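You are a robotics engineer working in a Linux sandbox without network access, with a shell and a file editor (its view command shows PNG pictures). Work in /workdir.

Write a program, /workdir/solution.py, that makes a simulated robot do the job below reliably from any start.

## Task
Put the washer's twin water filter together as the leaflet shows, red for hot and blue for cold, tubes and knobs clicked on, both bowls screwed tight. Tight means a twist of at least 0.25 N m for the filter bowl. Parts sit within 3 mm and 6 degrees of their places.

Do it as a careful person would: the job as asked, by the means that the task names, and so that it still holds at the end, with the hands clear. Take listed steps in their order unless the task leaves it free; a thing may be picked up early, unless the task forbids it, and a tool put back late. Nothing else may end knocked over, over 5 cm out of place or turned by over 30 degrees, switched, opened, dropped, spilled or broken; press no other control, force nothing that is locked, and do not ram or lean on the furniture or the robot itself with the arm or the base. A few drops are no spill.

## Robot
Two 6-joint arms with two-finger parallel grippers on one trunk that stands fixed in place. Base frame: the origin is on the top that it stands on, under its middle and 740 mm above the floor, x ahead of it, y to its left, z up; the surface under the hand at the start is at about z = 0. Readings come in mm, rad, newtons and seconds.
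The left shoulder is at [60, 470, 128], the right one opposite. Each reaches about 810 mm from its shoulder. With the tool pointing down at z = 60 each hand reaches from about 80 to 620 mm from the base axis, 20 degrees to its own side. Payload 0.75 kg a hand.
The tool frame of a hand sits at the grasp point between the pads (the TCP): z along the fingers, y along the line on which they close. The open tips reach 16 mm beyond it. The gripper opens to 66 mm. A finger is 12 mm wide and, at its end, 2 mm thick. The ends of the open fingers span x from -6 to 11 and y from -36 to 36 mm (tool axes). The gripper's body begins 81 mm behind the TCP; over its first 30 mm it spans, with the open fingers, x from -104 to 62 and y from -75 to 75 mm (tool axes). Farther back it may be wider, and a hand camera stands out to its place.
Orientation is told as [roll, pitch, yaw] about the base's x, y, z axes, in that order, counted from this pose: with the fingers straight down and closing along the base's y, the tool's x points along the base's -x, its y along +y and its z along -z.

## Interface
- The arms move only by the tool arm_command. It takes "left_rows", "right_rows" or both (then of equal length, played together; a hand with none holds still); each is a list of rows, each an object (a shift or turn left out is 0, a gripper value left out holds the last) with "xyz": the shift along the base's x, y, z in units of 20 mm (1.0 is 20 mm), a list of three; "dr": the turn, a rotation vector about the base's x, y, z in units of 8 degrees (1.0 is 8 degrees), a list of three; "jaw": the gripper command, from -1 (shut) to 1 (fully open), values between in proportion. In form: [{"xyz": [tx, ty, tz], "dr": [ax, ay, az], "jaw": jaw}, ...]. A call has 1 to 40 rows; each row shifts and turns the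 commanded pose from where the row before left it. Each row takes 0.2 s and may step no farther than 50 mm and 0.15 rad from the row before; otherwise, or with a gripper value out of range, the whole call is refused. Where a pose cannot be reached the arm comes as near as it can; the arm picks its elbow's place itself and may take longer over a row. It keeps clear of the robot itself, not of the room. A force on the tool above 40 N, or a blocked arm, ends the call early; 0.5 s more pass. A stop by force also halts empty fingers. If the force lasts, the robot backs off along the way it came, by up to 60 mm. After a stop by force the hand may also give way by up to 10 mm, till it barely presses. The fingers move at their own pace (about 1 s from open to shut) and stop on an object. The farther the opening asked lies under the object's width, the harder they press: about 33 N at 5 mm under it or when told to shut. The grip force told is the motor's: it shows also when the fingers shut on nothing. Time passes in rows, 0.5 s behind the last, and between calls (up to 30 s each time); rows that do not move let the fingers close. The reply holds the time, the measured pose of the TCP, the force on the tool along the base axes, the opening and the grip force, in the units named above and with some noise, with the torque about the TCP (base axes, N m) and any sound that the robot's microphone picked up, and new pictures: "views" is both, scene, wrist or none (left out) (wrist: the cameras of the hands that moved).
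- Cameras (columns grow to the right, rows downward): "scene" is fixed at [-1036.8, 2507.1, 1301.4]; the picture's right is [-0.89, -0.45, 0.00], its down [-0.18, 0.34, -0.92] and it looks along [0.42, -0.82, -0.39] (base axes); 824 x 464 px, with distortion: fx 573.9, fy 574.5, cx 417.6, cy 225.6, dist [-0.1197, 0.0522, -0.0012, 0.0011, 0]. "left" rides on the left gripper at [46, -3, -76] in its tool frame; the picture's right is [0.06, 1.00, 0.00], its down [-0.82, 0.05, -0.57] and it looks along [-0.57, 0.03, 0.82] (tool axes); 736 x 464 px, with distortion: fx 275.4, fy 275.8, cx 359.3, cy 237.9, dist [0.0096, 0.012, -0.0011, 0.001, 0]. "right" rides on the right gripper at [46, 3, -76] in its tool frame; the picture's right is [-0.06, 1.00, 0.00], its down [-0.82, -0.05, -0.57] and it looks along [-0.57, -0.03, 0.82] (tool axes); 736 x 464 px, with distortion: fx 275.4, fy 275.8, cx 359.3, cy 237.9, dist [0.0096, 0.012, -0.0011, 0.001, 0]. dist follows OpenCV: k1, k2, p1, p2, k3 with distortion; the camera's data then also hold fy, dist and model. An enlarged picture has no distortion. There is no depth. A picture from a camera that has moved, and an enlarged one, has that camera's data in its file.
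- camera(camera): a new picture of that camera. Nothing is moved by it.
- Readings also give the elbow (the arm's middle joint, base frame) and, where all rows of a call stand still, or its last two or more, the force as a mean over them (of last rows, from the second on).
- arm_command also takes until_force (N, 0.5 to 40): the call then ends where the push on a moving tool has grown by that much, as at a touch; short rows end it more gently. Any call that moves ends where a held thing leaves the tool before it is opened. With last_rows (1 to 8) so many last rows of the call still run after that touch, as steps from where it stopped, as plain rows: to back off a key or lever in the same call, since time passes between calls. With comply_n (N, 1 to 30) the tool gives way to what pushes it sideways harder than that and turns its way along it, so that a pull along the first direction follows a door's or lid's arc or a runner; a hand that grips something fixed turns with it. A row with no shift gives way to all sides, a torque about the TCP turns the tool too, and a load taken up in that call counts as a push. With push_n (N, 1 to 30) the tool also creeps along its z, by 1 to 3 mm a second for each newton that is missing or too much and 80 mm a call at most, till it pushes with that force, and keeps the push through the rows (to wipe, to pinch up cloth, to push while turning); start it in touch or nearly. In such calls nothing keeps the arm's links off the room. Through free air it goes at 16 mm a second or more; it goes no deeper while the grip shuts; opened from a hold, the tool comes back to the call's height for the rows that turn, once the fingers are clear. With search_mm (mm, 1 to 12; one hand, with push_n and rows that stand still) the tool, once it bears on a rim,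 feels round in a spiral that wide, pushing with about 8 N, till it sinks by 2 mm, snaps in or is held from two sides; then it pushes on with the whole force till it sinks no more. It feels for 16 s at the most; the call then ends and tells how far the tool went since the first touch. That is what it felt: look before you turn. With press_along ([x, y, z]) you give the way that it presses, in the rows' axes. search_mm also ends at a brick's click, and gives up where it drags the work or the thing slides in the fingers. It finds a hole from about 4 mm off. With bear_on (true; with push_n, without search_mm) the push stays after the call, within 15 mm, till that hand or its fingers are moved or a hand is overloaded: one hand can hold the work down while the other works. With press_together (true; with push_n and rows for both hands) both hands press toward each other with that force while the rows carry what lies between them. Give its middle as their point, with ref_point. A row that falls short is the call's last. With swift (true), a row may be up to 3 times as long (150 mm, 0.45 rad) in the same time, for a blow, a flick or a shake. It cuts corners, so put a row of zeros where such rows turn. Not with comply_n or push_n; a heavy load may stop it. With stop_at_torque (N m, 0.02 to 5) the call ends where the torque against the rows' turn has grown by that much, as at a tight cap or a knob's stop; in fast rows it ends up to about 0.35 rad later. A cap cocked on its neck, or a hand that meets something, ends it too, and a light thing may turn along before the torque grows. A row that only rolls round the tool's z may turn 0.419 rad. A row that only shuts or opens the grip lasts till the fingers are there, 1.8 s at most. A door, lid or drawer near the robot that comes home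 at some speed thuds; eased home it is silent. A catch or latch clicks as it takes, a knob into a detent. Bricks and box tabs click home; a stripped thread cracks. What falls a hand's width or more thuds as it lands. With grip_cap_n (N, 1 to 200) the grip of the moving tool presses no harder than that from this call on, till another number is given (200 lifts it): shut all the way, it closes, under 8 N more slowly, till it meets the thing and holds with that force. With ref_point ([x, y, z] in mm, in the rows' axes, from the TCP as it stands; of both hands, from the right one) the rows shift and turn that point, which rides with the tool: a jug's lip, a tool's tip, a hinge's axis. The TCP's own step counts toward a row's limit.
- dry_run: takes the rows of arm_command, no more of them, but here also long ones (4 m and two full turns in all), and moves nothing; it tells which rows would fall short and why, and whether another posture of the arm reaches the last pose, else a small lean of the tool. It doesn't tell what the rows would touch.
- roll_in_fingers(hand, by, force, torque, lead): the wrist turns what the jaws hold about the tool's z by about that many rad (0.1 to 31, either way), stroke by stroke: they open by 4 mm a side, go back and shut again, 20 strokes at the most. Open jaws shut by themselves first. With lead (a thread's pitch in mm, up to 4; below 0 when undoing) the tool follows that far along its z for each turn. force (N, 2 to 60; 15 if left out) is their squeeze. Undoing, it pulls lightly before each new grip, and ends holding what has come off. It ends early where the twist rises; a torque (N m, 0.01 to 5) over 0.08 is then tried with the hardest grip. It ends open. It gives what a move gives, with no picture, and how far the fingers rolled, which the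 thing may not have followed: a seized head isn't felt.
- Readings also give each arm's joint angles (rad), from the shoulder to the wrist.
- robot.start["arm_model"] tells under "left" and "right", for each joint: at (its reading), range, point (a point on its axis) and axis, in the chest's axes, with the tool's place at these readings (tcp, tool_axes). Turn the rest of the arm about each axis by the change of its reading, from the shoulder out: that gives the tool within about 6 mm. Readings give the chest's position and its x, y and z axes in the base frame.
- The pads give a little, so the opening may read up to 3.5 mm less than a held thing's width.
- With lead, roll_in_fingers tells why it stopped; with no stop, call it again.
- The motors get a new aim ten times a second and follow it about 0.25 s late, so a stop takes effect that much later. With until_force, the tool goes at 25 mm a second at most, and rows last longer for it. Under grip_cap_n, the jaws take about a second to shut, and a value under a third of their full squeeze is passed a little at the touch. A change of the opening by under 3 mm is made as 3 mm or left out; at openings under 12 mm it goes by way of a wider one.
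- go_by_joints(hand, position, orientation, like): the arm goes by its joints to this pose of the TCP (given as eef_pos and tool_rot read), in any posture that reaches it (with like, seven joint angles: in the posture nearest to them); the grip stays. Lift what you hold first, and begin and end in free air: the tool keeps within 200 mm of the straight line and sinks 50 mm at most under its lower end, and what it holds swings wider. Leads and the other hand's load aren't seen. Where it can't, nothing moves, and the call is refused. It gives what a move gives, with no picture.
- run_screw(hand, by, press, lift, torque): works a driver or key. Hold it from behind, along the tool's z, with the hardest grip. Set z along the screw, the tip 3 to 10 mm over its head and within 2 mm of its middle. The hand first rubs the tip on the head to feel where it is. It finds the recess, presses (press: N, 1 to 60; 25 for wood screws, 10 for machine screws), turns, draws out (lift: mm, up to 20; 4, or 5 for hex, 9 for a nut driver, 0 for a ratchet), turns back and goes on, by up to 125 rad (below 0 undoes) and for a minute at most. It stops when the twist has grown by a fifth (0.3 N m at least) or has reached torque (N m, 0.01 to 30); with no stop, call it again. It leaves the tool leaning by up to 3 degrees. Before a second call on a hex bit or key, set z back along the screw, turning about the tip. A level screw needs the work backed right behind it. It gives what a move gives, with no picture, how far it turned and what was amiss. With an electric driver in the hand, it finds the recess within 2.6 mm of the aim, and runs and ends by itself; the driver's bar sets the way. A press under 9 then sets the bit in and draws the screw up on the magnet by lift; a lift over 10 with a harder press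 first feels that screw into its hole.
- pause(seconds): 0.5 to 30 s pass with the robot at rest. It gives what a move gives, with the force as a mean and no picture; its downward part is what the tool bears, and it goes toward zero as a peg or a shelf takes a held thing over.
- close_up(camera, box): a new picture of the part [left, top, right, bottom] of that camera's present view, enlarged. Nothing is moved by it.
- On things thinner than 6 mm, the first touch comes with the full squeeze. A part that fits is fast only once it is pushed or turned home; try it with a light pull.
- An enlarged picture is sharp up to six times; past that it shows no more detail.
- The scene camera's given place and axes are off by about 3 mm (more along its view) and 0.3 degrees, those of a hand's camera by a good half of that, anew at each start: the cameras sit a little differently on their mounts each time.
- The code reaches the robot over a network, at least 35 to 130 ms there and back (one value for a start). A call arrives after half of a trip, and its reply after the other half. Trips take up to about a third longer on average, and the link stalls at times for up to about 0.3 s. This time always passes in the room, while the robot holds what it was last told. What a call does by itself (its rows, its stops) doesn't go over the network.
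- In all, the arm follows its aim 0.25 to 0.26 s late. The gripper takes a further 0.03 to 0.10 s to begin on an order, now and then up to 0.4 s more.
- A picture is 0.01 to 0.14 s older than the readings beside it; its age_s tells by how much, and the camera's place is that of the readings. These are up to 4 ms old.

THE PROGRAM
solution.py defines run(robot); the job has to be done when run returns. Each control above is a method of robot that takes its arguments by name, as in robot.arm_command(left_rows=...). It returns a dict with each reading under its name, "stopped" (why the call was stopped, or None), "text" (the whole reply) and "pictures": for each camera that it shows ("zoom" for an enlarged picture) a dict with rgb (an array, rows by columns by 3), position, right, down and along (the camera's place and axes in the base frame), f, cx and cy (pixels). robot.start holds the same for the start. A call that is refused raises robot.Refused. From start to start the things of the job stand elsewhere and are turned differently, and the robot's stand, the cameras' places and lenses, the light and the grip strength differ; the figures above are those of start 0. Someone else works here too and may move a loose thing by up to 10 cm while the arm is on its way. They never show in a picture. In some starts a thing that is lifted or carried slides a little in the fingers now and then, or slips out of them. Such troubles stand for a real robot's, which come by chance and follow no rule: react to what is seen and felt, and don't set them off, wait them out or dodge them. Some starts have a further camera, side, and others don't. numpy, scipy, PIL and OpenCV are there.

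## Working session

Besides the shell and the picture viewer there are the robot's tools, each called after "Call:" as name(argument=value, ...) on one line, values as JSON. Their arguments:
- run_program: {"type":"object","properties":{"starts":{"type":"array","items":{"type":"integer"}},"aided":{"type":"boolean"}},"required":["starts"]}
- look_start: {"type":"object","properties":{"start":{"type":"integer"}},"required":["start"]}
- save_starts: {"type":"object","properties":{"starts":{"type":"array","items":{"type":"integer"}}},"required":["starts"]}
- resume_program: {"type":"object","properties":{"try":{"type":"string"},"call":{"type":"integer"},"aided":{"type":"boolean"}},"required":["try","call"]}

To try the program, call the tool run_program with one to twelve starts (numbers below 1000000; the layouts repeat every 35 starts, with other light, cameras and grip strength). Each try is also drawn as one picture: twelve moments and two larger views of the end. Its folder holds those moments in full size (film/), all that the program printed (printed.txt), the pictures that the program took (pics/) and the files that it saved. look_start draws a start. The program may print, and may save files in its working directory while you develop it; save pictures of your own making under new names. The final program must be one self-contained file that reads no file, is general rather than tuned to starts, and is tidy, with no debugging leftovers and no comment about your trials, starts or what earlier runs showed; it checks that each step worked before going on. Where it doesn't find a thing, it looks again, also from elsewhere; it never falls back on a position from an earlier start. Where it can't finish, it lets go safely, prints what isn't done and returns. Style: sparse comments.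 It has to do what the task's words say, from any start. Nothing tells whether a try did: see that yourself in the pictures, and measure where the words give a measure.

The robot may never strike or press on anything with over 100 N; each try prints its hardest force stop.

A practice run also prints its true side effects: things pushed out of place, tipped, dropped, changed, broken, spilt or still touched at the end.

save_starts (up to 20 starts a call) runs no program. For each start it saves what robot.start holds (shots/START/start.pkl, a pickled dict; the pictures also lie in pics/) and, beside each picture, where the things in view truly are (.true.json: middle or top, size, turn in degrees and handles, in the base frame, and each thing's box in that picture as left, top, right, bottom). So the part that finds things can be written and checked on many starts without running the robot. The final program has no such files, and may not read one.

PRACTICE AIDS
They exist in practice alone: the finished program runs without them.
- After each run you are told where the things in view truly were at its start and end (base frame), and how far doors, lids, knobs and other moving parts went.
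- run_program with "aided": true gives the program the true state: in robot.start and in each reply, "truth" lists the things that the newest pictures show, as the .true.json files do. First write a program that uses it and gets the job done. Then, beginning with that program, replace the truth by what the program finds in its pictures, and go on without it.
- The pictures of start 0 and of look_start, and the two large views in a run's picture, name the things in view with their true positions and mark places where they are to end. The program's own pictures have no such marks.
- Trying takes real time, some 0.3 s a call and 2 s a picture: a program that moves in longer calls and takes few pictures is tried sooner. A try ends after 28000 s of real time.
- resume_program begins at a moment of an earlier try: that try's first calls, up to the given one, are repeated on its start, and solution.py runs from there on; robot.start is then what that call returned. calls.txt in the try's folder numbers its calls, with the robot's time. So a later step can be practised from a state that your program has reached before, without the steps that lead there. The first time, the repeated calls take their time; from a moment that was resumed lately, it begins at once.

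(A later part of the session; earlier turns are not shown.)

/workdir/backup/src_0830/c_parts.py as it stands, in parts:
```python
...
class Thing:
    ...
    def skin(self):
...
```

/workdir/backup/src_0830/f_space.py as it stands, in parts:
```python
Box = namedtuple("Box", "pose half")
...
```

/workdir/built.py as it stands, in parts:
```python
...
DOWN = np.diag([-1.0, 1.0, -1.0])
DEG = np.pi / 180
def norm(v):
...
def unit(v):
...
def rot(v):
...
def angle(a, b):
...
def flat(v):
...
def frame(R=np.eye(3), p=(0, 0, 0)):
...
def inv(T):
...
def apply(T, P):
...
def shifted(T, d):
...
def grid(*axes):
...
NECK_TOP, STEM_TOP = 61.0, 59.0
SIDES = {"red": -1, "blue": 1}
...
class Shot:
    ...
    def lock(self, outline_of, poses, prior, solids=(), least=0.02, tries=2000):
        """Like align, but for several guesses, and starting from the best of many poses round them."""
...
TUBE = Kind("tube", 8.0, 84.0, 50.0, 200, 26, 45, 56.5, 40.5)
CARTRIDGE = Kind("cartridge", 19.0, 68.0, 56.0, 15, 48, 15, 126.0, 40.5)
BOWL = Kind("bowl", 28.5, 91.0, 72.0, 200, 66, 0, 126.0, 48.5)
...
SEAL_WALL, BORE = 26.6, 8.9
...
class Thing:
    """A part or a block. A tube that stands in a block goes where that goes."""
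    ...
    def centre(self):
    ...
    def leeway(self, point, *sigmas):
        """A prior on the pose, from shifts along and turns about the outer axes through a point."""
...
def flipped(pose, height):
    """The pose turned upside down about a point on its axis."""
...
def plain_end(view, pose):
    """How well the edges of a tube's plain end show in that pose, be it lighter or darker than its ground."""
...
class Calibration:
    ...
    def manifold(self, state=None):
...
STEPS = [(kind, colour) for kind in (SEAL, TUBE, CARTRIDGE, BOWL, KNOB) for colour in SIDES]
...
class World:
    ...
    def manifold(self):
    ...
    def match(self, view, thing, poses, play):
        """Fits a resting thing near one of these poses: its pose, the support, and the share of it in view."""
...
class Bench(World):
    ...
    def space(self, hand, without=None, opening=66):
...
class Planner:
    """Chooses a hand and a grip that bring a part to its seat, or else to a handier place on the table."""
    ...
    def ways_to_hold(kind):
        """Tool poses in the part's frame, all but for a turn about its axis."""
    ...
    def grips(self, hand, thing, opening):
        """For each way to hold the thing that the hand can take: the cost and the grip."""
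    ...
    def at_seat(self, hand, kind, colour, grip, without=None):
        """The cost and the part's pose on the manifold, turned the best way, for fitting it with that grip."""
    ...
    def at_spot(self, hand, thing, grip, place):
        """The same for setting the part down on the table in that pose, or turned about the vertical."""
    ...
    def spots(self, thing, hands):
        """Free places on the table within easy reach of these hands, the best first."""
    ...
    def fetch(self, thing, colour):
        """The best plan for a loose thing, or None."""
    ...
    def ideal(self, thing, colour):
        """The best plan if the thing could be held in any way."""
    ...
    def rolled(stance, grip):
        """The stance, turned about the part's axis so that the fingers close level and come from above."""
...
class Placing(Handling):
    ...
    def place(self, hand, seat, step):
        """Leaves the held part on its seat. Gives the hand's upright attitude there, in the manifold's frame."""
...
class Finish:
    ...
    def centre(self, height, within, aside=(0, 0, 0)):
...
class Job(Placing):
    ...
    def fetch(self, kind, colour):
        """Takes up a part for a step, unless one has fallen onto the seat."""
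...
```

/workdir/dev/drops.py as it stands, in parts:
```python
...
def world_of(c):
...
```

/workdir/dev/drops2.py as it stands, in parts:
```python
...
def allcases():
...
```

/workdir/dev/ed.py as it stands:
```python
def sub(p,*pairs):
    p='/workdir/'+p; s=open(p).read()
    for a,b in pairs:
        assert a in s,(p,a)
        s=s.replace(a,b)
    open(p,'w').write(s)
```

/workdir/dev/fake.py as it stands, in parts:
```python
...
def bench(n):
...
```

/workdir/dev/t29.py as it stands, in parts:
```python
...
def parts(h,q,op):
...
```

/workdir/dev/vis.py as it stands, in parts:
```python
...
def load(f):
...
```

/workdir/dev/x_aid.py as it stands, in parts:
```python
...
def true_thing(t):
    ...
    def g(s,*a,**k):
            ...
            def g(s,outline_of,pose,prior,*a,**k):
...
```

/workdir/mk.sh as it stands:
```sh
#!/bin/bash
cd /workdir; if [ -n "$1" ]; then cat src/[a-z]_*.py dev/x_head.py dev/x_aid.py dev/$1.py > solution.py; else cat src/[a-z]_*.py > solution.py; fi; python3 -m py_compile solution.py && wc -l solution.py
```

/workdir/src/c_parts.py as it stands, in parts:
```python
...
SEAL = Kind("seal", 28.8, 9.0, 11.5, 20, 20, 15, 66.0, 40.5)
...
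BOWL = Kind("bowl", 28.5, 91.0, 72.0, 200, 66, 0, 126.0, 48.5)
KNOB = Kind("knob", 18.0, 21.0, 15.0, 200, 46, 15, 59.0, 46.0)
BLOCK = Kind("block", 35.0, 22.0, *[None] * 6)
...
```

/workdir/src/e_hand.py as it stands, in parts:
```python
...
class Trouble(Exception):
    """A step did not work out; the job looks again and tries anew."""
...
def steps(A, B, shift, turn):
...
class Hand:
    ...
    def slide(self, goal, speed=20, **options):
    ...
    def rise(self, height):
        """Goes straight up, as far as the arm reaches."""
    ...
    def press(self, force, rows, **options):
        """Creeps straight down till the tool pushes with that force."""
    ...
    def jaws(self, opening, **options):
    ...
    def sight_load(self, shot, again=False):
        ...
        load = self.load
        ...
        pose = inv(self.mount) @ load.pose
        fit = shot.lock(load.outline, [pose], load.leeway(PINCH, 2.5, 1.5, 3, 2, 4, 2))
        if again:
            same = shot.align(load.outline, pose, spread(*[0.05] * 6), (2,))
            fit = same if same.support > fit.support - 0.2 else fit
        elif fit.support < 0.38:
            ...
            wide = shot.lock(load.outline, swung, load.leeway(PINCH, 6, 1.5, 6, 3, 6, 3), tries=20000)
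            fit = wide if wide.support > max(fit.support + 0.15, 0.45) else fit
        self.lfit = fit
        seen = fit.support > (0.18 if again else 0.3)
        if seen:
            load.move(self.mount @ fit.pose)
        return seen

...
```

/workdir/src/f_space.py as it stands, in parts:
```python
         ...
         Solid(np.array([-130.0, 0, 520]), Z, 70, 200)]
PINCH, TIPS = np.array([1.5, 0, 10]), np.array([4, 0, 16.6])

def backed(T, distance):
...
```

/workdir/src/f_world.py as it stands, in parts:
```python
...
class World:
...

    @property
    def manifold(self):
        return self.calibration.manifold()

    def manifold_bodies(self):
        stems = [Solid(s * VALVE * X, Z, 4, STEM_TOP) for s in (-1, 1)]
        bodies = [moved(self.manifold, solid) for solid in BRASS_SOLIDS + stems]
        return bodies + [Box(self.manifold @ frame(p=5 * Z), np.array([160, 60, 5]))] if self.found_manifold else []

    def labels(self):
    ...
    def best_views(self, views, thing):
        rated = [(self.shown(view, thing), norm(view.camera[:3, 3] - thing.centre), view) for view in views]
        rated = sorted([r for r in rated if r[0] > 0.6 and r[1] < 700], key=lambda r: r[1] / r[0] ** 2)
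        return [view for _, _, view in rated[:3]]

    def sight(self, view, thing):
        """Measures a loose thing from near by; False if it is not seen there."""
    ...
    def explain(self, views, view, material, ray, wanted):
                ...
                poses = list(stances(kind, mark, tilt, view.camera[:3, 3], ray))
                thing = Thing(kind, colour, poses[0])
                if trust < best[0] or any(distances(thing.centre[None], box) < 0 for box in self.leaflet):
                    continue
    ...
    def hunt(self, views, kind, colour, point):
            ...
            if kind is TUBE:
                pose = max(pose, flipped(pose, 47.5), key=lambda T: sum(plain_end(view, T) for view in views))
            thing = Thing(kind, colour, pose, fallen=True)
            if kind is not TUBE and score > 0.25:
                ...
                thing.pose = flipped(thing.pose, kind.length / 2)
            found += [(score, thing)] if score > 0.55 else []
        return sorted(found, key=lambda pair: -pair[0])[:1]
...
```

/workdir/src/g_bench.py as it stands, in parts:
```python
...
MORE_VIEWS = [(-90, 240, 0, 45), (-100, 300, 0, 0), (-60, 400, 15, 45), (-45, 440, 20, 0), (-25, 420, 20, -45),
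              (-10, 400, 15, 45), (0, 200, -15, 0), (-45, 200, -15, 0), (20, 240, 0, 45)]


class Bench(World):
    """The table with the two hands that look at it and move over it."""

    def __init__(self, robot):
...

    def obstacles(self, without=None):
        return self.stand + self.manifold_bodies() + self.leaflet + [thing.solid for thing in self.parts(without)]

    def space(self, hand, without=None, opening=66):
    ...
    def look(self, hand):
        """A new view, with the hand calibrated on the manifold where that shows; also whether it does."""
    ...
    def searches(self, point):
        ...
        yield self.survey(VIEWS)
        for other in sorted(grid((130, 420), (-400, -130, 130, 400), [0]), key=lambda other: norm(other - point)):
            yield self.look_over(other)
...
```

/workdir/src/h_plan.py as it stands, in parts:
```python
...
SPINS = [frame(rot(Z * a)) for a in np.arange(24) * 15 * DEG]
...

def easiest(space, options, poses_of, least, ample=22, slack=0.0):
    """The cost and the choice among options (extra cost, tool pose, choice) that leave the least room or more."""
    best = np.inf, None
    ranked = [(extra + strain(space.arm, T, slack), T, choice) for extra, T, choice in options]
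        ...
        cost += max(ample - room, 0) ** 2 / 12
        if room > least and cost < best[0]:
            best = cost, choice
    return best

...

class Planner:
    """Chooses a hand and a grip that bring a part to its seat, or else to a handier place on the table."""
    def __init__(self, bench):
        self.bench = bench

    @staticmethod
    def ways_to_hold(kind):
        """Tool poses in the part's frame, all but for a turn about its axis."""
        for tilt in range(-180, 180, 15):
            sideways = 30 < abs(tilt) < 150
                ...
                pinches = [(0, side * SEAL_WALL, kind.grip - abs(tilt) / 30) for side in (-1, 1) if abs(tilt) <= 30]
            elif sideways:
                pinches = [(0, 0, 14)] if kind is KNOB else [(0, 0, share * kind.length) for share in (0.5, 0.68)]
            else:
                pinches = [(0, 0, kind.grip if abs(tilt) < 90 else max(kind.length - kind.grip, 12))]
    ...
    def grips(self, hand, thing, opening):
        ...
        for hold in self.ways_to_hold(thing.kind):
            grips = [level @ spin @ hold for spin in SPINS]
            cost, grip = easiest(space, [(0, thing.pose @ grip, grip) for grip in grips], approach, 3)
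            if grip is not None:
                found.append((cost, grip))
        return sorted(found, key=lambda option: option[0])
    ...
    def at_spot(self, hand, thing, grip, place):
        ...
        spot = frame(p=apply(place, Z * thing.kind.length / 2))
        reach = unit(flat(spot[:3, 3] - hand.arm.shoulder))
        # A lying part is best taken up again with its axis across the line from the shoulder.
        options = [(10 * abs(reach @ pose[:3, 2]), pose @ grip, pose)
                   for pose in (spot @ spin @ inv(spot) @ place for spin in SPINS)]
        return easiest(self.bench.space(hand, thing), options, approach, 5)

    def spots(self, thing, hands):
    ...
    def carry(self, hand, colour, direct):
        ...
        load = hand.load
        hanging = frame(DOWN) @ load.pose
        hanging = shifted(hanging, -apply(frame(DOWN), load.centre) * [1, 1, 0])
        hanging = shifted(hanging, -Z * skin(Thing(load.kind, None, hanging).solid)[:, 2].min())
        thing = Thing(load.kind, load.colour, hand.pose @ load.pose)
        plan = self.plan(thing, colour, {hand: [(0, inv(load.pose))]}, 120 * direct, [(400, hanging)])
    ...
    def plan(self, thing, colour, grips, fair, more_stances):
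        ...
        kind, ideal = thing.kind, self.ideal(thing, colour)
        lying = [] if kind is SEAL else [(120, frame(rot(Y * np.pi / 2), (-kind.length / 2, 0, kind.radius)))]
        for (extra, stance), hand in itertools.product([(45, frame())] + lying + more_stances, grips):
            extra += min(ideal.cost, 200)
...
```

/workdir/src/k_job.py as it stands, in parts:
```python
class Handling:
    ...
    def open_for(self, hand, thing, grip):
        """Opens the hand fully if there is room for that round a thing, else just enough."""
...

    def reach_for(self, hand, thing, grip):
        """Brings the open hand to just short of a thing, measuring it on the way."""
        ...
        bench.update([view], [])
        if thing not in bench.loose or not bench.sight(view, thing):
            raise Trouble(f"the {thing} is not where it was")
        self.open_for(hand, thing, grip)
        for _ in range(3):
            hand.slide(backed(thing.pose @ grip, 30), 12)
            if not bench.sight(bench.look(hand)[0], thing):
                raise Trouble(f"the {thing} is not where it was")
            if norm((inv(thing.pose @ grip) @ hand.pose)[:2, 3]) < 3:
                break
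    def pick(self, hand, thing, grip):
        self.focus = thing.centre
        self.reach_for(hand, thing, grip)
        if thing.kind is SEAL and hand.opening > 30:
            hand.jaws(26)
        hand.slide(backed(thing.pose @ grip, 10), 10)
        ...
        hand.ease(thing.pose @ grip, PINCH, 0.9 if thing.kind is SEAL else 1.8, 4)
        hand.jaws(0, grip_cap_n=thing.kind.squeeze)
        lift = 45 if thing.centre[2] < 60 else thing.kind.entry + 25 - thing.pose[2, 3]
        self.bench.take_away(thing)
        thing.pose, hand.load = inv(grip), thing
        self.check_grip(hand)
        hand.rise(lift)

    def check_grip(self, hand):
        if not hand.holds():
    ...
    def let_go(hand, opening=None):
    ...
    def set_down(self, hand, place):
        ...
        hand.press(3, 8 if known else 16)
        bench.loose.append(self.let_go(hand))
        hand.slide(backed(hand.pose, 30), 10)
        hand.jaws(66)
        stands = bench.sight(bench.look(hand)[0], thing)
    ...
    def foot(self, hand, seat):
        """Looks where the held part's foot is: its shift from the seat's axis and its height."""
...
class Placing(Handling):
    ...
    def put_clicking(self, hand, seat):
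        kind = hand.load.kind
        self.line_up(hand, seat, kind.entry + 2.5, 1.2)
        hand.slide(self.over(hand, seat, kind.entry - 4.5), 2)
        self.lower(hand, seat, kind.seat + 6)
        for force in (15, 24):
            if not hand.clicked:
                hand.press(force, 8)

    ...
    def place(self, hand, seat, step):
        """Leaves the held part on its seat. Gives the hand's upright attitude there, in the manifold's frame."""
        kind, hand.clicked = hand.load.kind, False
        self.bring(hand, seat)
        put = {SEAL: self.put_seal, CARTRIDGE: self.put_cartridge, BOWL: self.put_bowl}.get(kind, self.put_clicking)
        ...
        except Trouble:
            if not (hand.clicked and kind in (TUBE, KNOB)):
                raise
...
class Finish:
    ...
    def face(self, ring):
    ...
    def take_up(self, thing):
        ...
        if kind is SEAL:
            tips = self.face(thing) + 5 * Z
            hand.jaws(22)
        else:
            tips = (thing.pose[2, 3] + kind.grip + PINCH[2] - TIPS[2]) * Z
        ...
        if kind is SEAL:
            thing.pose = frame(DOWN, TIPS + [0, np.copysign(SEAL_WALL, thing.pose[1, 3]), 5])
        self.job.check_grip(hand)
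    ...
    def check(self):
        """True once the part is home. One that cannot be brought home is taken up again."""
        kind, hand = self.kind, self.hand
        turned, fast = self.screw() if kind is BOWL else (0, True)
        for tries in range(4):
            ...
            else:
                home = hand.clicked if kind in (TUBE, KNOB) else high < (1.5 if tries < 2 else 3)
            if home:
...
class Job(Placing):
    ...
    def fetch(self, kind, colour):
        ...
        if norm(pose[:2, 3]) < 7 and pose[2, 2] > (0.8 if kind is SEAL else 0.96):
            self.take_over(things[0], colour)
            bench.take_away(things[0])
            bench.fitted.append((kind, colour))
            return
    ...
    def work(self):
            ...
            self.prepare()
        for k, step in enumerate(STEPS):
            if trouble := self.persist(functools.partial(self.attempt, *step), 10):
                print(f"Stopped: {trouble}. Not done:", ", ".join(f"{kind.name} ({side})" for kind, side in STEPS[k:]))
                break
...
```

```bash
cd /workdir/dev; cp -r ../src ../backup/src_040; cat > /tmp/p1.py <<'E'
from ed import sub
sub('src/f_world.py',
('''                pose = max(pose, flipped(pose, 47.5), key=lambda T: sum(plain_end(view, T) for view in views))
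''','''                ways = pose, flipped(pose, 47.5)
                pose = max(ways, key=lambda T: 2 * T[2, 2] + sum(plain_end(view, T) for view in views))
'''),
('if score > 0.55 else []','if score > (0.48 if kind is TUBE else 0.55) else []'),
('''        rated = sorted([r for r in rated if r[0] > 0.6 and r[1] < 700], key=lambda r: r[1] / r[0] ** 2)
''','''        far = 220 if thing.fallen and thing.kind is TUBE else 700
        rated = sorted([r for r in rated if r[0] > 0.6 and r[1] < far], key=lambda r: r[1] / r[0] ** 2)
'''),
('thing = Thing(kind, colour, poses[0])\n                if trust','thing = Thing(kind, colour, poses[0], fallen=trust != 1)\n                if trust'))
sub('src/e_hand.py',
('''        fit = shot.lock(load.outline, [pose], load.leeway(PINCH, 2.5, 1.5, 3, 2, 4, 2))
        if again:
''','''        fit = shot.lock(load.outline, [pose], load.leeway(PINCH, 2.5, 1.5, 3, 2, 4, 2))
        seen = fit.support > (0.18 if again else 0.3)
        if again:
'''),
('''            fit = wide if wide.support > max(fit.support + 0.15, 0.45) else fit
        self.lfit = fit
        seen = fit.support > (0.18 if again else 0.3)
        if seen:
''','''            fit = wide if wide.support > max(fit.support + 0.15, 0.45) else fit
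        self.lfit = fit
        seen |= fit.support > (0.18 if again else 0.3)
        if seen:
'''))
sub('src/f_space.py',
('''PINCH, TIPS =''','''WALLS = [Box(frame(p=(0, side * 760, 0)), np.array([900, 100, 900])) for side in (-1, 1)]
PINCH, TIPS ='''))
sub('src/g_bench.py',
('''        return self.stand + self.manifold_bodies() + self.leaflet + [thing.solid for thing in self.parts(without)]
''','''        things = [thing.solid for thing in self.parts(without)]
        return self.stand + WALLS + self.manifold_bodies() + self.leaflet + things
'''),
('''    def obstacles(self''','''    @property
    def clicked(self):
        return any(hand.clicked for hand in self.hands)

    def listen(self):
        for hand in self.hands:
            hand.clicked = False

    def obstacles(self'''),
('grid((130, 420), (-400, -130, 130, 400), [0])','np.array(SEARCH_POINTS)'),
('''

class Bench(World)''','''SEARCH_POINTS = [(x, side * y, 0) for x, y in ((130, 130), (420, 130), (200, 370), (450, 400), (270, 560), (-20, 220))
                 for side in (-1, 1)]


class Bench(World)'''))
sub('src/h_plan.py',
('''        self.bench = bench
''','''        self.bench, self.failed = bench, []

    def bad_luck(self, T):
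        """What speaks against a tool pose like those in which a pick has failed."""
        return 60 * sum(steps(T, other, 40, 0.45) < 1 for other in self.failed)
'''),
('''            grips = [level @ spin @ hold for spin in SPINS]
            cost, grip = easiest(space, [(0, thing.pose @ grip, grip) for grip in grips], approach, 3)
''','''            grips = [level @ spin @ hold for spin in SPINS]
            options = [(self.bad_luck(thing.pose @ grip), thing.pose @ grip, grip) for grip in grips]
            cost, grip = easiest(space, options, approach, 3)
'''))
sub('src/k_job.py',
('''        if thing not in bench.loose or not bench.sight(view, thing):
            raise Trouble(f"the {thing} is not where it was")
        self.open_for(hand, thing, grip)
        for _ in range(3):
            hand.slide(backed(thing.pose @ grip, 30), 12)
            if not bench.sight(bench.look(hand)[0], thing):
                raise Trouble(f"the {thing} is not where it was")
''','''        self.expect(view, thing)
        self.open_for(hand, thing, grip)
        for _ in range(3):
            hand.slide(backed(thing.pose @ grip, 30), 12)
            self.expect(bench.look(hand)[0], thing)
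'''),
('''    def reach_for(self''','''    def expect(self, view, thing):
        if thing not in self.bench.loose or not self.bench.sight(view, thing):
            if thing.fallen and thing in self.bench.loose:
                self.bench.loose.remove(thing)
            raise Trouble(f"the {thing} is not where it was")

    def reach_for(self'''),
('''        self.focus = thing.centre
        self.reach_for(hand, thing, grip)
''','''        self.focus = thing.centre
        self.planner.failed.append(thing.pose @ grip)
        self.reach_for(hand, thing, grip)
'''),
('''        hand.jaws(0, grip_cap_n=thing.kind.squeeze)
        lift =''','''        if norm(apply(thing.pose @ grip, PINCH) - apply(hand.pose, PINCH)) > 5:
            raise Trouble(f"the hand does not get to the {thing}")
        hand.jaws(0, grip_cap_n=thing.kind.squeeze)
        lift ='''),
('''        self.check_grip(hand)
        hand.rise(lift)
''','''        self.check_grip(hand)
        self.planner.failed.pop()
        hand.rise(lift)
'''),
('''            if not hand.clicked:
                hand.press(force, 8)''','''            if not self.bench.clicked:
                hand.press(force, 8)'''),
('''        kind, hand.clicked = hand.load.kind, False
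''','''        kind = hand.load.kind
        self.bench.listen()
'''),
('if not (hand.clicked and kind','if not (self.bench.clicked and kind'),
('home = hand.clicked if kind','home = self.bench.clicked if kind'),
('''            self.take_over(things[0], colour)
            bench.take_away''','''            self.take_over(things[0], colour)
            bench.listen()
            bench.take_away'''),
('''            tips = self.face(thing) + 5 * Z
            hand.jaws(22)
''','''            foot = self.face(thing)
            tips = flat(foot) + max(foot[2] + 1, NECK_TOP + 5) * Z
            hand.jaws(22)
'''),
('''np.copysign(SEAL_WALL, thing.pose[1, 3]), 5])''','''np.copysign(SEAL_WALL, thing.pose[1, 3]), tips[2] - foot[2]])'''),
('''        kind, hand = self.kind, self.hand
        turned, fast''','''        kind = self.kind
        turned, fast'''))
E
python3 /tmp/p1.py && cd .. && ./mk.sh all && cd dev && python3 t29.py | tail -2; python3 drops2.py | tr '|' '\n' | grep -E 'knob|tube'
```

```text
 1:107 tube 3 [429  88   8] 90 d151 
 1:139 tube 3 [317  42  14] 100 d65 
 1:230 knob 3 [ 304 -168   11] 0 d7 
 14:119 tube 3 [197  31  18] 90 d47 
 14:137 tube 3 [ 121 -145    8] 90 d150 
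 14:225 knob 3 [193 141  28] 84 d67 
 14:243 knob 3 [ 37 -52  11] 180 d155 
 20:95 tube 3 [294   4  15] 101 d53 
 20:114 tube 3 [152 221   8] 90 d152 
 20:236 knob 3 [373 116  11] 0 d120 
 3:89 tube 3 [301  88  52] 0 d10 
 3:108 tube 3 [188 -30  14] 99 d70 
 3:195 knob 3 [193 366  11] 0 d11 
 3:214 knob 3 [374  45  18] 84 d78 
 37:93 tube 3 [ 279 -199    8] 90 d19 
 37:129 tube 3 [312 151  18] 91 d53 
 37:222 knob 3 [217 152  21] 180 d60 
 37:240 knob 3 [ 250 -166   11] 0 d9 
 4:85 tube 3 [373  23  15] 102 d65 
 4:104 tube 3 [370  42  16] 103 d67 
 4:195 knob 3 [128 135  11] 180 d157 
 4:213 knob 3 [ 454 -319   11] 180 d152 
 5:94 tube 3 [324 -33   8] 90 d50 
 5:110 tube 3 [286 -26  15] 80 d69 
 5:127 tube 3 [228 126  17] 105 d60 
 5:218 knob 3 [303 245  11] 0 d5 
 5:236 knob 3 [ 325 -260   11] 180 d137 
 6:133 tube 3 [313 128   8] 90 d53 
 6:152 tube 3 [ 318 -116   52] 0 d1 
 6:223 knob 3 [423 260  11] 180 d61 
 6:243 knob 3 [359 -54  18] 84 d62 
 201:164 tube 5 [256  45  89] 21 d17 
 201:792 knob 5 [329 -92  21] 180 d38 
 207:261 tube 5 [232 -47  83] 0 d1 
 219:588 knob 5 [257 301  11] 180 d68 
 225:167 tube 5 [279 157  18] 91 d37 
 225:199 tube 5 [382 273   8] 90 d70 
 231:224 tube 5 [ 405 -208   30] 90 d32 
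 237:225 tube 5 [ 287 -204   83] 0 d5 
 237:513 tube 5 [ 43 128   8] 90 d160 
 243:181 tube 5 [ 307 -139    8] 90 d44 
 243:211 tube 5 [ 407 -201    8] 90 d20 
 243:707 knob 5 [335 350  11] 0 d163 Traceback (most recent call last):
  File "/tmp/p1.py", line 1, in <module>
    from ed import sub
ModuleNotFoundError: No module named 'ed'
```

```bash
cd /workdir/dev; PYTHONPATH=. python3 /tmp/p1.py && cd .. && ./mk.sh all && cd dev && python3 t29.py | tail -2; cat vis.py | head -30
```

```text
2226 solution.py
374 354 176 352 451 500 627 328 251 242 285 397 527 550 409 679 
374 354 176 352 451 500 627 328 251 242 285 397 527 550 409 679 
import sys,glob,json,pickle,os
sys.path.insert(0,'/workdir/dev')
from mont import mont
_src=''.join(open(f).read() for f in sorted(glob.glob('/workdir/src/[a-z]_*.py')))
exec(compile(_src,'/workdir/built.py','exec'),globals()); open('/workdir/built.py','w').write(_src)
np.set_printoptions(precision=2,suppress=True,linewidth=220)
def load(f):
    f=f.replace('.png','').replace('.json','')
    p=json.load(open(f+'.json')); p={k:(np.array(v) if isinstance(v,list) else v) for k,v in p.items()}
    p['rgb']=cv2.imread(f+'.png')[...,::-1].copy(); p['name']=f; return p
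def campose(p): return frame(squared(np.c_[p['right'],p['down'],p['along']]),p['position'])
def toolpose(r,h):
    a=r[h+'_tool_rot']; return frame(rot(Z*a[2])@rot(Y*a[1])@rot(X*a[0])@DOWN,r[h+'_eef_pos'])
def overlay(shot,items,sc=1,mask=True,tone=140):
    im=np.clip(shot.image*np.array([1,.92,.72])*tone,0,255).astype(np.uint8)[...,::-1]
    im=cv2.resize(im,None,fx=sc,fy=sc,interpolation=cv2.INTER_CUBIC)
    if mask:
        cs,_=cv2.findContours(cv2.resize(shot.free,None,fx=sc,fy=sc,interpolation=cv2.INTER_NEAREST),cv2.RETR_LIST,cv2.CHAIN_APPROX_SIMPLE); cv2.drawContours(im,cs,-1,(255,0,255),1)
    for it in items:
        f,pose=it[:2]; e=shot.edges(f,pose,2,it[2] if len(it)>2 else (),it[3] if len(it)>3 else .02)
        if e is None: continue
        u=shot.project(apply(pose,e[0])); miss=np.abs(((u-e[2])*e[1]).sum(1))
        for p,s,m in zip(u,e[3],miss): cv2.circle(im,tuple(np.round(((p+.5)*sc-.5)*16).astype(int).tolist()),14,(0,255,0) if s>.5 and m<1.2 else (0,0,255),-1,cv2.LINE_AA,4)
    return im
def runshots(d):
    """(hand, reply, picture) for every hand picture of a logged run"""
    L=pickle.load(open(d+'/log.pkl','rb')); files={h:sorted(glob.glob(f'{d}/pics/*_{h}.png'),key=lambda f:int(os.path.basename(f).split('_')[0])) for h in('left','right')}; k={'left':0,'right':0}; last=None
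    for n,a,r in L:
        if 'left_eef_pos' in r: last=r
        for h in r['pictures']:
```

```bash
cd /workdir/dev; cat > /tmp/p.py <<'E'
from ed import sub
sub('src/g_bench.py',('(20, 240, 0, 45)]','(10, 260, 0, -45)]'))
E
PYTHONPATH=. python3 /tmp/p.py; cat > t30.py <<'E'
"""offline planner on fallen parts: t30.py REGEX|- kinds"""
from drops2 import *
import time,multiprocessing as mp
def bench_of(c):
    b=fake.bench(1); w=world_of(c); b.calibration.state[24:]=w.calibration.state[24:]; b.loose,b.fitted,b.leaflet=w.loose,w.fitted,w.leaflet
    th=true_thing(c['true']); th.fallen=True; b.loose.append(th); return b,th
def sim(b,th,col):
    P=Planner(b); s=''
    for it in range(5):
        p=P.fetch(th,col)
        if p is None: return s+'NONE'
        T=th.pose@p.grip
        s+='%s%d/%d%s(%d) '%(p.hand.name[0].upper(),round(angle(p.grip[:3,2],-Z)/DEG),round(angle(T[:3,2],-Z)/DEG),'' if p.final else '>' if p.place[2,2]>.9 else '_',p.cost)
        if p.final: return s
        th.pose=p.place
    return s+'LOOP'
def one(c):
    b,th=bench_of(c); t0=time.time(); col=c['colour'] or [x for x in SIDES if (th.kind,x) not in b.fitted][0]
    return '%s %s %s/%d %s %.0fs'%(c['name'],c['kind'][:4],np.array(c['true']['centre'],int),c['true']['tilt'],sim(b,th,col),time.time()-t0)
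if __name__=='__main__':
    cs=[c for c in allcases() if c['kind'] in sys.argv[2:] and (sys.argv[1]=='-' or re.match(sys.argv[1],c['name']))]
    for r in mp.Pool(4).imap(one,cs): print(r,flush=True)
E
nproc; OMP_NUM_THREADS=1 python3 t30.py - knob; sed -n 30,60p vis.py | grep -n true_thing
```

```text
2
1:230 knob [ 304 -168   11]/0 R0/0(-7)  3s
14:225 knob [193 141  28]/84 L90/6_(146) L90/0_(116) L90/0_(116) L90/0_(116) L90/0_(116) LOOP 31s
14:243 knob [ 37 -52  11]/180 NONE 9s
20:236 knob [373 116  11]/0 L0/0(-6)  3s
3:195 knob [193 366  11]/0 L15/15>(68) R0/0(-1)  9s
3:214 knob [374  45  18]/84 L90/6_(125) L90/0_(116) L90/0_(116) L90/0_(116) L90/0_(116) LOOP 30s
37:222 knob [217 152  21]/180 NONE 6s
37:240 knob [ 250 -166   11]/0 R0/0(-6)  4s
4:195 knob [128 135  11]/180 NONE 7s
4:213 knob [ 454 -319   11]/180 NONE 4s
5:218 knob [303 245  11]/0 L0/0(-7)  2s
5:236 knob [ 325 -260   11]/180 NONE 5s
6:223 knob [423 260  11]/180 NONE 5s
6:243 knob [359 -54  18]/84 L75/17_(147) L90/0_(116) L90/0_(116) L90/0_(116) L90/0_(116) LOOP 23s
201:792 knob [329 -92  21]/180 NONE 6s
219:588 knob [257 301  11]/180 NONE 4s
243:707 knob [335 350  11]/0 L0/0(30)  2s
14:_a=open('/workdir/dev/x_aid.py').read() if 'def true_thing' in open('/workdir/dev/x_aid.py').read() else ''
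15:exec(_a[_a.index('def true_thing'):_a.index('def aided_setup')])
```

```bash
cd /workdir/dev; export OMP_NUM_THREADS=1; python3 fake.py $(seq 0 2 34) > /tmp/f0a.txt & python3 fake.py $(seq 1 2 34) > /tmp/f0b.txt; wait; cat > /tmp/p.py <<'E'
from ed import sub
sub('src/c_parts.py',('200, 46, 15, 59.0, 46.0)','200, 46, 45, 59.0, 46.0)'))
sub('src/h_plan.py',
('''            elif sideways:
                pinches = [(0, 0, 14)] if kind is KNOB else [(0, 0, share * kind.length) for share in (0.5, 0.68)]
''','''            elif kind is KNOB:
                pinches = [(0, 0, np.interp(abs(tilt), (90, 135), (kind.grip, 8)))]
            elif sideways:
                pinches = [(0, 0, share * kind.length) for share in (0.5, 0.68)]
'''),
('''        hanging = frame(DOWN) @ load.pose
        hanging = shifted(hanging, -apply(frame(DOWN), load.centre) * [1, 1, 0])
        hanging = shifted(hanging, -Z * skin(Thing(load.kind, None, hanging).solid)[:, 2].min())
''','''        hanging = rested(load.kind, DOWN @ load.pose[:3, :3])
'''),
('''        lying = [] if kind is SEAL else [(120, frame(rot(Y * np.pi / 2), (-kind.length / 2, 0, kind.radius)))]
''','''        lying = [(30 + tilt, rested(kind, rot(Y * tilt * DEG))) for tilt in {SEAL: (), KNOB: (90, 100)}.get(kind, [90])]
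'''),
('''class Planner:''','''def rested(kind, R):
    """The pose of a part that touches the table in that attitude, with its middle over the origin."""
    pose = frame(R, -R[:, 2] * kind.length / 2)
    return shifted(pose, -Z * skin(Thing(kind, None, pose).solid)[:, 2].min())


class Planner:'''))
E
PYTHONPATH=. python3 /tmp/p.py; sed -i 's/mp.Pool(4)/mp.Pool(2)/' t30.py; python3 t30.py - knob | grep -v '\]/0 '
```

```text
14:225 knob [193 141  28]/84 L105/21_(146) L45/45(62)  5s
14:243 knob [ 37 -52  11]/180 R150/30_(158) R90/10_(117) R45/45(72)  18s
3:214 knob [374  45  18]/84 R45/41(67)  1s
37:222 knob [217 152  21]/180 L135/45_(159) L90/0_(116) L45/45(67)  13s
4:195 knob [128 135  11]/180 L135/45_(138) L105/5_(116) L45/45(70)  17s
4:213 knob [ 454 -319   11]/180 R150/30_(137) R90/10_(116) R45/45(68)  10s
5:236 knob [ 325 -260   11]/180 R135/45_(157) R90/10_(117) R90/0_(116) R90/0_(116) R90/0_(116) LOOP 17s
6:223 knob [423 260  11]/180 L135/45_(182) R105/5_(119) R45/45(64)  12s
6:243 knob [359 -54  18]/84 L75/17_(145) L45/45(59)  6s
201:792 knob [329 -92  21]/180 NONE 4s
219:588 knob [257 301  11]/180 L135/45_(141) L105/5_(118) L45/47(109)  13s
```

```bash
cd /workdir/dev; export OMP_NUM_THREADS=1; sed -i 's/        th.pose=p.place$/        th.pose=p.place\n        if th.kind is KNOB and p.place[2,2]<.5: a=flat(th.axis); th.pose=shifted(rested(KNOB,turn_onto(th.axis,unit(a)+.105*Z)@th.pose[:3,:3]),flat(th.centre))/' t30.py; cat > /tmp/t.py <<'E'
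from t30 import *
for c in allcases():
    if c['name'] in('5:236','219:588','201:792'):
        b,th=bench_of(c); P=Planner(b); print(c['name'],c['colour'],b.manifold[:2,3],np.degrees(b.calibration.state[26]),apply(inv(b.manifold),th.centre),sim(b,th,c['colour']))
        print(th.centre,th.axis)
        for h in b.hands:
            print(h.name,[(round(angle(g[:3,2],-Z)/DEG),int(g[2,0]>0),int(x)) for x,g in P.grips(h,th,66)])
            print('  seat',[(round(angle(g[:3,2],-Z)/DEG),int(g[2,0]>0),'%.0f'%P.at_seat(h,KNOB,c['colour'],g,th)[0]) for g in P.ways_to_hold(KNOB) if angle(g[:3,2],-Z)<.9])
E
PYTHONPATH=. python3 /tmp/t.py
```

```text
Traceback (most recent call last):
  File "/tmp/t.py", line 1, in <module>
    from t30 import *
  File "/workdir/dev/t30.py", line 2, in <module>
    from drops2 import *
  File "/workdir/dev/drops2.py", line 1, in <module>
    from drops import *
  File "/workdir/dev/drops.py", line 1, in <module>
    from vis import *
  File "/workdir/dev/vis.py", line 3, in <module>
    from mont import mont
  File "/workdir/dev/mont.py", line 1, in <module>
    import sys,cv2,numpy as np
ModuleNotFoundError: No module named 'cv2'
```

```bash
cd /workdir/dev; printf '#!/bin/bash\ncd /workdir/dev; export OMP_NUM_THREADS=1 PYTHONPATH=/workdir/dev:$PYTHONPATH; cat > /tmp/_r$$.py; python3 /tmp/_r$$.py "$@"\n' > /workdir/dev/r; chmod +x r; ./r < /tmp/t.py
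```

```text
5:236 blue [225.57  14.17] -126.07531541930537 [163.05 241.81  10.5 ] R135/45_(157) R45/39(80) 
[ 340. -120.   19.] [-0.86  0.5   0.1 ]
left [(60, 1, 10), (60, 0, 30), (45, 1, 31)]
  seat [(45, 0, '14'), (30, 0, '-1'), (15, 0, '-2'), (0, 0, '20'), (15, 1, '-5'), (30, 1, '-2'), (45, 1, '4')]
right [(90, 1, 1), (75, 0, 1), (75, 1, 1), (90, 0, 1), (105, 1, 2), (105, 0, 3), (60, 1, 3), (120, 0, 6), (120, 1, 8), (60, 0, 22), (45, 1, 32), (135, 0, 32)]
  seat [(45, 0, '4'), (30, 0, '-2'), (15, 0, '-6'), (0, 0, '-7'), (15, 1, '-6'), (30, 1, '-3'), (45, 1, '3')]
201:792 blue [262.5    3.24] -72.35210923715604 [110.91  34.5   20.5 ] NONE
[329.  -92.   20.5] [ 0. -0. -1.]
left []
  seat [(45, 0, 'inf'), (30, 0, 'inf'), (15, 0, 'inf'), (0, 0, 'inf'), (15, 1, 'inf'), (30, 1, 'inf'), (45, 1, 'inf')]
right []
  seat [(45, 0, '4'), (30, 0, '-2'), (15, 0, '-6'), (0, 0, '-6'), (15, 1, '5'), (30, 1, '9'), (45, 1, '14')]
219:588 red [326.27  84.24] -91.3859197222971 [-215.02  -74.49   10.5 ] L135/45_(141) L45/41(83) 
[320. 340.  19.] [-0.5  -0.86  0.1 ]
left [(90, 1, 1), (90, 0, 1), (75, 1, 2), (75, 0, 2), (105, 1, 2), (105, 0, 3), (60, 1, 4), (120, 1, 5), (120, 0, 7), (60, 0, 10), (135, 0, 12), (45, 1, 28)]
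  seat [(45, 0, '4'), (30, 0, '-2'), (15, 0, '-6'), (0, 0, '-6'), (15, 1, '5'), (30, 1, '7'), (45, 1, '10')]
right []
  seat [(45, 0, 'inf'), (30, 0, 'inf'), (15, 0, 'inf'), (0, 0, 'inf'), (15, 1, 'inf'), (30, 1, 'inf'), (45, 1, 'inf')]
```

```bash
cd /workdir/dev; ./r <<'E'
from ed import sub
sub('src/h_plan.py',
('''        self.bench, self.failed = bench, []

    def bad_luck(self, T):
        """What speaks against a tool pose like those in which a pick has failed."""
        return 60 * sum(steps(T, other, 40, 0.45) < 1 for other in self.failed)
''','''        self.bench, self.tried = bench, []

    def staleness(self, hand, T):
        """A cost on tool poses like those in which the hand has failed to pick a part or has set it down."""
        return 60 * sum(steps(T, other, 40, 0.45) < 1 for by, other in self.tried if by is hand)
'''),
('self.bad_luck(thing.pose @ grip)','self.staleness(hand, thing.pose @ grip)'),
('[(10 * abs(reach @ pose[:3, 2]), pose @ grip, pose)','[(10 * abs(reach @ pose[:3, 2]) + self.staleness(hand, pose @ grip), pose @ grip, pose)'))
sub('src/k_job.py',
('self.planner.failed.append(thing.pose @ grip)','self.planner.tried.append((hand, thing.pose @ grip))'),
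('self.planner.failed.pop()','self.planner.tried.pop()'),
('''        bench.loose.append(self.let_go(hand))
''','''        bench.loose.append(self.let_go(hand))
        self.planner.tried.append((hand, hand.pose))
'''),
('''        for k, step in enumerate(STEPS):
''','''        for k, step in enumerate(STEPS):
            self.planner.tried.clear()
'''))
sub('dev/t30.py',('        th.pose=p.place\n','        th.pose=p.place; P.tried.append((p.hand,p.place@p.grip))\n'))
E
export OMP_NUM_THREADS=1; python3 t30.py - knob tube cartridge bowl seal | grep -vE '^[0-9:]+ \w+ \[[^]]*\]/[0-9]+ [LR][0-9]+/[0-9]+\([-0-9]+\)  '
```

```text
1:107 tube [429  88   8]/90 L90/0_(123) L90/0_(123) L90/0_(183) L60/30>(56) L0/0(-7)  13s
1:139 tube [317  42  14]/100 L105/15_(143) L60/30>(57) L0/0(-7)  7s
1:158 cart [94 26 19]/90 L75/15_(120) L45/47>(80) L0/0(-7)  13s
1:193 bowl [511 327  28]/90 L60/30>(60) L0/0(-7)  3s
1:210 bowl [ 451 -128   28]/90 L120/41_(163) L60/30>(69) L0/0(-7)  5s
14:56 seal [214 120  24]/45 NONE 4s
14:99 seal [214 120  24]/45 NONE 4s
14:119 tube [197  31  18]/90 NONE 3s
14:137 tube [ 121 -145    8]/90 L75/15_(142) L90/0_(119) L105/15_(133) L60/30>(80) L0/0(-6)  13s
14:189 bowl [254  80  40]/108 L60/48>(65) L0/0(-6)  5s
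14:207 bowl [254  80  40]/108 NONE 3s
14:225 knob [193 141  28]/84 L105/21_(146) L30/54(58)  6s
14:243 knob [ 37 -52  11]/180 R150/30_(158) R45/39>(54) R0/0(-7)  14s
20:95 tube [294   4  15]/101 R60/41>(79) R0/0(-7)  4s
20:114 tube [152 221   8]/90 NONE 2s
20:147 cart [ 266 -130   19]/90 R60/30>(60) R0/0(-7)  6s
20:167 cart [224 124  29]/90 L45/45>(85) L0/0(-5)  5s
20:199 bowl [528 119  28]/90 NONE 1s
3:72 seal [230  59  39]/90 NONE 1s
3:108 tube [188 -30  14]/99 R60/42>(88) R0/0(-6)  6s
3:125 cart [ 193 -351   19]/90 R60/30>(61) R0/0(-6)  4s
3:142 cart [344 149  19]/90 NONE 2s
3:160 bowl [417   4  28]/90 L60/30>(112) R0/0(-6)  6s
3:178 bowl [511 -68  28]/90 NONE 1s
37:93 tube [ 279 -199    8]/90 NONE 2s
37:129 tube [312 151  18]/91 L90/1_(147) L90/0_(116) L60/30>(80) L0/0(-7)  9s
37:147 cart [349  35  19]/90 NONE 2s
37:183 bowl [ 402 -159   28]/90 R60/41>(147) L0/0(-7)  5s
37:203 bowl [263  73  89]/90 L60/30>(63) L0/0(-7)  4s
37:222 knob [217 152  21]/180 L135/45_(159) L45/41(77)  11s
4:85 tube [373  23  15]/102 R105/15_(186) L105/15_(120) L120/30_(123) L90/0_(124) L60/30>(56) LOOP 17s
4:104 tube [370  42  16]/103 NONE 3s
4:120 cart [179  36  18]/90 NONE 3s
4:137 cart [350  20  37]/75 R60/20>(105) R0/0(-2)  5s
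4:155 bowl [435 -31  28]/90 L105/21_(132) L45/45>(55) L0/0(-7)  7s
4:175 bowl [ 473 -128   28]/90 R60/33>(145) L15/15>(44) L0/0(-7)  6s
4:195 knob [128 135  11]/180 L135/45_(138) L30/54(48)  11s
4:213 knob [ 454 -319   11]/180 R150/30_(137) R45/39(59)  8s
5:52 seal [217  76  36]/54 NONE 2s
5:74 seal [238 -45  32]/40 R30/20>(172) L0/0(6)  7s
5:94 tube [324 -33   8]/90 L90/0_(127) L105/15_(118) R90/15_(170) L105/15_(125) L120/30_(123) LOOP 19s
5:127 tube [228 126  17]/105 L90/15_(131) L60/30>(68) L0/0(-7)  8s
5:146 cart [ 309 -256   18]/90 NONE 2s
5:182 bowl [507 -60  28]/90 L120/41_(178) L45/45>(55) L0/0(-7)  7s
5:200 bowl [ 296 -350   28]/90 R60/33>(167) L15/15>(58) L0/0(-7)  6s
5:236 knob [ 325 -260   11]/180 R135/45_(157) R45/39(80)  10s
6:133 tube [313 128   8]/90 NONE 2s
6:169 cart [ 360 -143   19]/90 R45/45>(70) R0/0(-6)  6s
6:187 cart [174 104  19]/90 L90/0_(133) L45/47>(88) L15/15(10)  12s
6:205 bowl [494 -83  28]/90 NONE 1s
6:223 knob [423 260  11]/180 L135/45_(182) R90/6_(118) R45/39(56)  13s
6:243 knob [359 -54  18]/84 L75/17_(145) L45/39>(64) L0/0(-6)  6s
105:62 seal [390 254  50]/179 NONE 1s
105:108 seal [275  86  50]/170 NONE 1s
105:199 seal [209 -84  13]/162 NONE 1s
144:367 bowl [466  60  28]/90 R60/33>(123) L15/15>(44) L0/0(-7)  6s
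144:497 bowl [ 482 -247   28]/90 R60/33>(72) R0/0(-7)  2s
93:369 bowl [534 419  28]/90 L120/30_(134) L45/45>(58) L0/0(-4)  6s
201:792 knob [329 -92  21]/180 NONE 4s
213:271 cart [ 220 -340   19]/90 R45/45>(70) R0/0(-6)  4s
213:383 cart [178 609  19]/90 NONE 1s
219:203 cart [212  53  19]/90 L90/0_(117) L90/0_(115) R90/0_(122) L90/0_(116) L90/0_(117) LOOP 23s
219:357 bowl [355 371  28]/90 L45/45>(55) L0/0(-7)  4s
219:588 knob [257 301  11]/180 L135/45_(141) L45/41(83)  12s
225:167 tube [279 157  18]/91 L90/1_(144) L90/0_(118) L120/30_(126) L90/0_(182) L60/30>(85) LOOP 15s
225:199 tube [382 273   8]/90 L60/30>(67) L0/0(-7)  4s
225:342 cart [375 226  19]/90 L45/45>(106) R0/0(-6)  8s
231:224 tube [ 405 -208   30]/90 R60/30>(70) R0/0(-6)  4s
237:513 tube [ 43 128   8]/90 L75/15_(148) R75/15_(124) R90/0_(117) R105/15_(123) R60/30>(62) LOOP 20s
243:181 tube [ 307 -139    8]/90 R60/30>(67) R0/0(-6)  6s
243:211 tube [ 407 -201    8]/90 R60/30>(59) R0/0(-6)  4s
243:439 bowl [393 212  28]/90 L60/30>(66) L0/0(-5)  3s
```

```bash
cd /workdir/dev; ./r <<'E'
from t30 import *
b=fake.bench(1); b.loose=[]; b.leaflet=[]; b.found_manifold=False; h=b.hands[0]; P=Planner(b)
for kind in (TUBE,CARTRIDGE,BOWL):
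  holds=[g for g in P.ways_to_hold(kind) if .7<angle(g[:3,2],-Z)<1.1]
  ok=[]
  for g in holds:
    th=Thing(kind,None,frame(p=(300,200,0))); c,_=P.at_spot(h,th,g,th.pose); ok.append(c)
  print(kind.name,[(round(angle(g[:3,2],-Z)/DEG),int(g[2,0]>0),int(g[2,3]),'%.0f'%c) for g,c in zip(holds,ok)])
  for r in (280,360,440):
    s=''
    for phi in range(0,360,20):
        hd=-45*DEG; th=Thing(kind,None,shifted(rested(kind,rot(Z*(hd+phi*DEG))@rot(Y*np.pi/2)),flat(h.arm.shoulder)+rot(Z*hd)@X*r)); sp=b.space(h,th,66)
        best=min(easiest(sp,[(0,th.pose@P.rolled(frame(),g)@k@g,0) for k in SPINS[::6]],approach,3)[0]+c for g,c in zip(holds,ok) if c<1e9)
        s+='%4.0f'%best
    print(r,s)
E
```

```text
tube [(60, 0, 50, '16'), (60, 0, 65, '16'), (45, 0, 52, '10'), (45, 0, 67, '9'), (45, 1, 50, '8'), (45, 1, 65, '8'), (60, 1, 47, 'inf'), (60, 1, 62, '14')]
280   19  19  19  19  19  19  19  21 inf inf inf  21  19  19  19  19  19  19
360   19  19  19  20  19  19  19  21 inf inf inf  21  19  19  19  20  19  19
440  inf inf  19  19  19  19  19  20  26 inf  26  20  19  19  19  19  19 inf
cartridge [(60, 0, 40, '16'), (60, 0, 52, '16'), (45, 0, 42, '10'), (45, 0, 54, '9'), (45, 1, 40, '8'), (45, 1, 52, '8'), (60, 1, 37, 'inf'), (60, 1, 49, 'inf')]
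280   19  19  19  19  18  18  18  20 inf inf inf  20  18  18  18  19  19  19
360   19  19  19  18  18  18  18  18  24 inf  24  18  18  18  18  18  19  19
440  inf inf  19  18  18  17  17  17  26 inf  26  17  17  17  18  18  19 inf
bowl [(60, 0, 50, '16'), (60, 0, 66, '16'), (45, 0, 52, '10'), (45, 0, 68, '9'), (45, 1, 52, '8'), (45, 1, 68, '8'), (60, 1, 50, 'inf'), (60, 1, 66, '14')]
280   17  17  17  17  17  17  18  19  29 inf  29  19  18  17  17  17  17  17
360   19  19  17  17  18  18  18  17  24 inf  24  17  18  18  18  17  17  19
440  inf inf  19  18  18  17  17  17  25 inf  25  17  17  17  18  18  19 inf
```

```bash
cd /workdir/dev; ./r <<'E'
from t30 import *
for c in allcases():
    if c['name'] in('219:203','1:107','237:513'):
        b,th=bench_of(c); P=Planner(b); col=c['colour'] or [x for x in SIDES if (th.kind,x) not in b.fitted][0]
        print(c['name'],col,b.manifold[:2,3],np.degrees(b.calibration.state[26]),[(t.kind.name[:2],*map(int,t.centre[:2])) for t in b.loose])
        p=P.fetch(th,col); th.pose=p.place
        print(th.centre,th.axis,'ideal',P.ideal(th,col)[:2][0],P.ideal(th,col).hand.name)
        for h in b.hands:
            G=[(x,g) for x,g in P.grips(h,th,66) if angle(g[:3,2],-Z)<1.1]
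            print(h.name,[(round(angle(g[:3,2],-Z)/DEG),int(g[2,0]>0),int(x)) for x,g in G])
            sp=P.spots(th,{h,P.ideal(th,col).hand}); print('  ',[(int(f),*map(int,s[:2])) for f,s in sp])
            for x,g in G[:3]: print('    ',['%.0f'%P.at_spot(h,th,g,shifted(P.rolled(frame(),g),s))[0] for f,s in sp])
E
```

```text
1:107 red [246.38  25.11] -88.23331052172097 [('bl', 278, 272), ('bl', 430, -189), ('tu', 278, 272), ('kn', 415, 250), ('ca', 264, -236), ('kn', 388, -296), ('ca', 391, 193), ('bo', 423, 352), ('bo', 458, -54), ('se', 243, 109), ('tu', 429, 88)]
[380. 100.   8.] [0.71 0.71 0.  ] ideal -7.6298495381299745 left
left []
   [(7, 100, 100), (7, 380, 100), (7, 100, 140), (8, 80, 180), (8, 60, 140), (8, 40, 180)]
right []
   [(17, 120, 0), (26, 120, -40), (27, 120, 40), (40, 100, 80), (41, 100, -80), (58, 80, 40)]
219:203 red [329.21  83.93] -90.30609877286457 [('bl', 316, -325), ('bl', 498, 353), ('kn', 165, 364), ('kn', 174, -286), ('ca', 372, 339), ('bo', 293, 504), ('bo', 360, -205), ('ca', 212, 53)]
[160.  60.  19.] [0.97 0.26 0.  ] ideal -7.9077080049328075 left
left [(60, 1, 12), (60, 1, 13)]
   [(0, 160, 60), (1, 160, 100), (1, 160, 20), (1, 120, 100), (2, 160, 140), (2, 120, 140)]
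     ['inf', 'inf', 'inf', 'inf', 'inf', 'inf']
     ['inf', 'inf', 'inf', 'inf', 'inf', 'inf']
right []
   [(7, 160, 0), (14, 140, 40), (16, 140, -40), (19, 180, 40), (19, 120, 0), (21, 180, -40)]
237:513 red [ 257.24 -161.11] 125.2444194883274 [('bl', 391, 310), ('bl', 356, -389), ('kn', 290, 233), ('ca', 448, -246), ('kn', 363, -487), ('ca', 469, -38), ('bo', 208, 83), ('bo', 494, -359), ('tu', 43, 128)]
[120.  20.   8.] [ 0.97 -0.26  0.  ] ideal -5.88036698755972 right
left [(60, 1, 31)]
   [(19, 120, 20), (29, 100, 60), (35, 100, -20), (48, 100, 100), (48, 300, 0), (54, 60, 100)]
     ['inf', 'inf', 'inf', 'inf', 'inf', 'inf']
right [(60, 1, 30)]
   [(4, 60, -140), (4, 20, -140), (5, 80, -180), (5, 40, -180), (10, 120, -200), (11, 60, -100)]
     ['inf', 'inf', 'inf', 'inf', 'inf', 'inf']
```

```bash
cd /workdir/dev; ./r <<'E'
from ed import sub
sub('src/h_plan.py',
('''def easiest(space, options, poses_of, least, ample=22, slack=0.0):
    """The cost and the choice among options (extra cost, tool pose, choice) that leave the least room or more."""
''','''def easiest(space, options, poses_of, least, ample=22, slack=0.0, sequel=lambda choice: 0):
    """The cost and the choice among options (extra cost, tool pose, choice) that leave the least room or more."""
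'''),
('''        if room > least and cost < best[0]:
            best = cost, choice
''','''        if room > least and cost < best[0]:
            best = min(best, (cost + sequel(choice), choice), key=lambda pair: pair[0])
'''),
('''        reach = unit(flat(spot[:3, 3] - hand.arm.shoulder))
        # A lying part is best taken up again with its axis across the line from the shoulder.
        options = [(10 * abs(reach @ pose[:3, 2]) + self.staleness(hand, pose @ grip), pose @ grip, pose)
                   for pose in (spot @ spin @ inv(spot) @ place for spin in SPINS)]
        return easiest(self.bench.space(hand, thing), options, approach, 5)
''','''        poses, space = [spot @ spin @ inv(spot) @ place for spin in SPINS], self.bench.space(hand, thing)
        options = [(self.staleness(hand, pose @ grip), pose @ grip, pose) for pose in poses]
        return easiest(space, options, approach, 5, sequel=functools.partial(self.righting, space, thing.kind))

    def righting(self, space, kind, pose):
        """The cost of taking a part up from that pose with a grip that can stand it on its foot."""
        if pose[2, 2] > 0.5:
            return 0
        holds = list(self.ways_to_hold(kind, (-45,) if kind is KNOB else (-45, 60)))
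        tools = [self.rolled(pose, frame()) @ spin @ hold for hold in holds for spin in SPINS[::12]]
        return min(easiest(space, [(0, T, None) for T in tools], approach, 5)[0], 60)
'''),
('''    def ways_to_hold(kind):''','''    def ways_to_hold(kind, tilts=range(-180, 180, 15)):'''),
('for tilt in range(-180, 180, 15):','for tilt in tilts:'))
E
./r <<'E'
from t30 import *
for t in(-45,45,60): g=next(Planner.ways_to_hold(TUBE,[t])); print(t,g[2,0]>0)
E
grep -n "def rolled" -A6 ../src/h_plan.py
```

```text
-45 False
45 True
60 True
175:    def rolled(stance, grip):
176-        """The stance, turned about the part's axis so that the fingers close level and come from above."""
177-        level = frame(rot(Z * np.arctan2(grip[0, 1], grip[1, 1])))
178-        return min((stance @ spin @ level for spin in SPINS[::12]), key=lambda pose: (pose @ grip)[2, 2])
```

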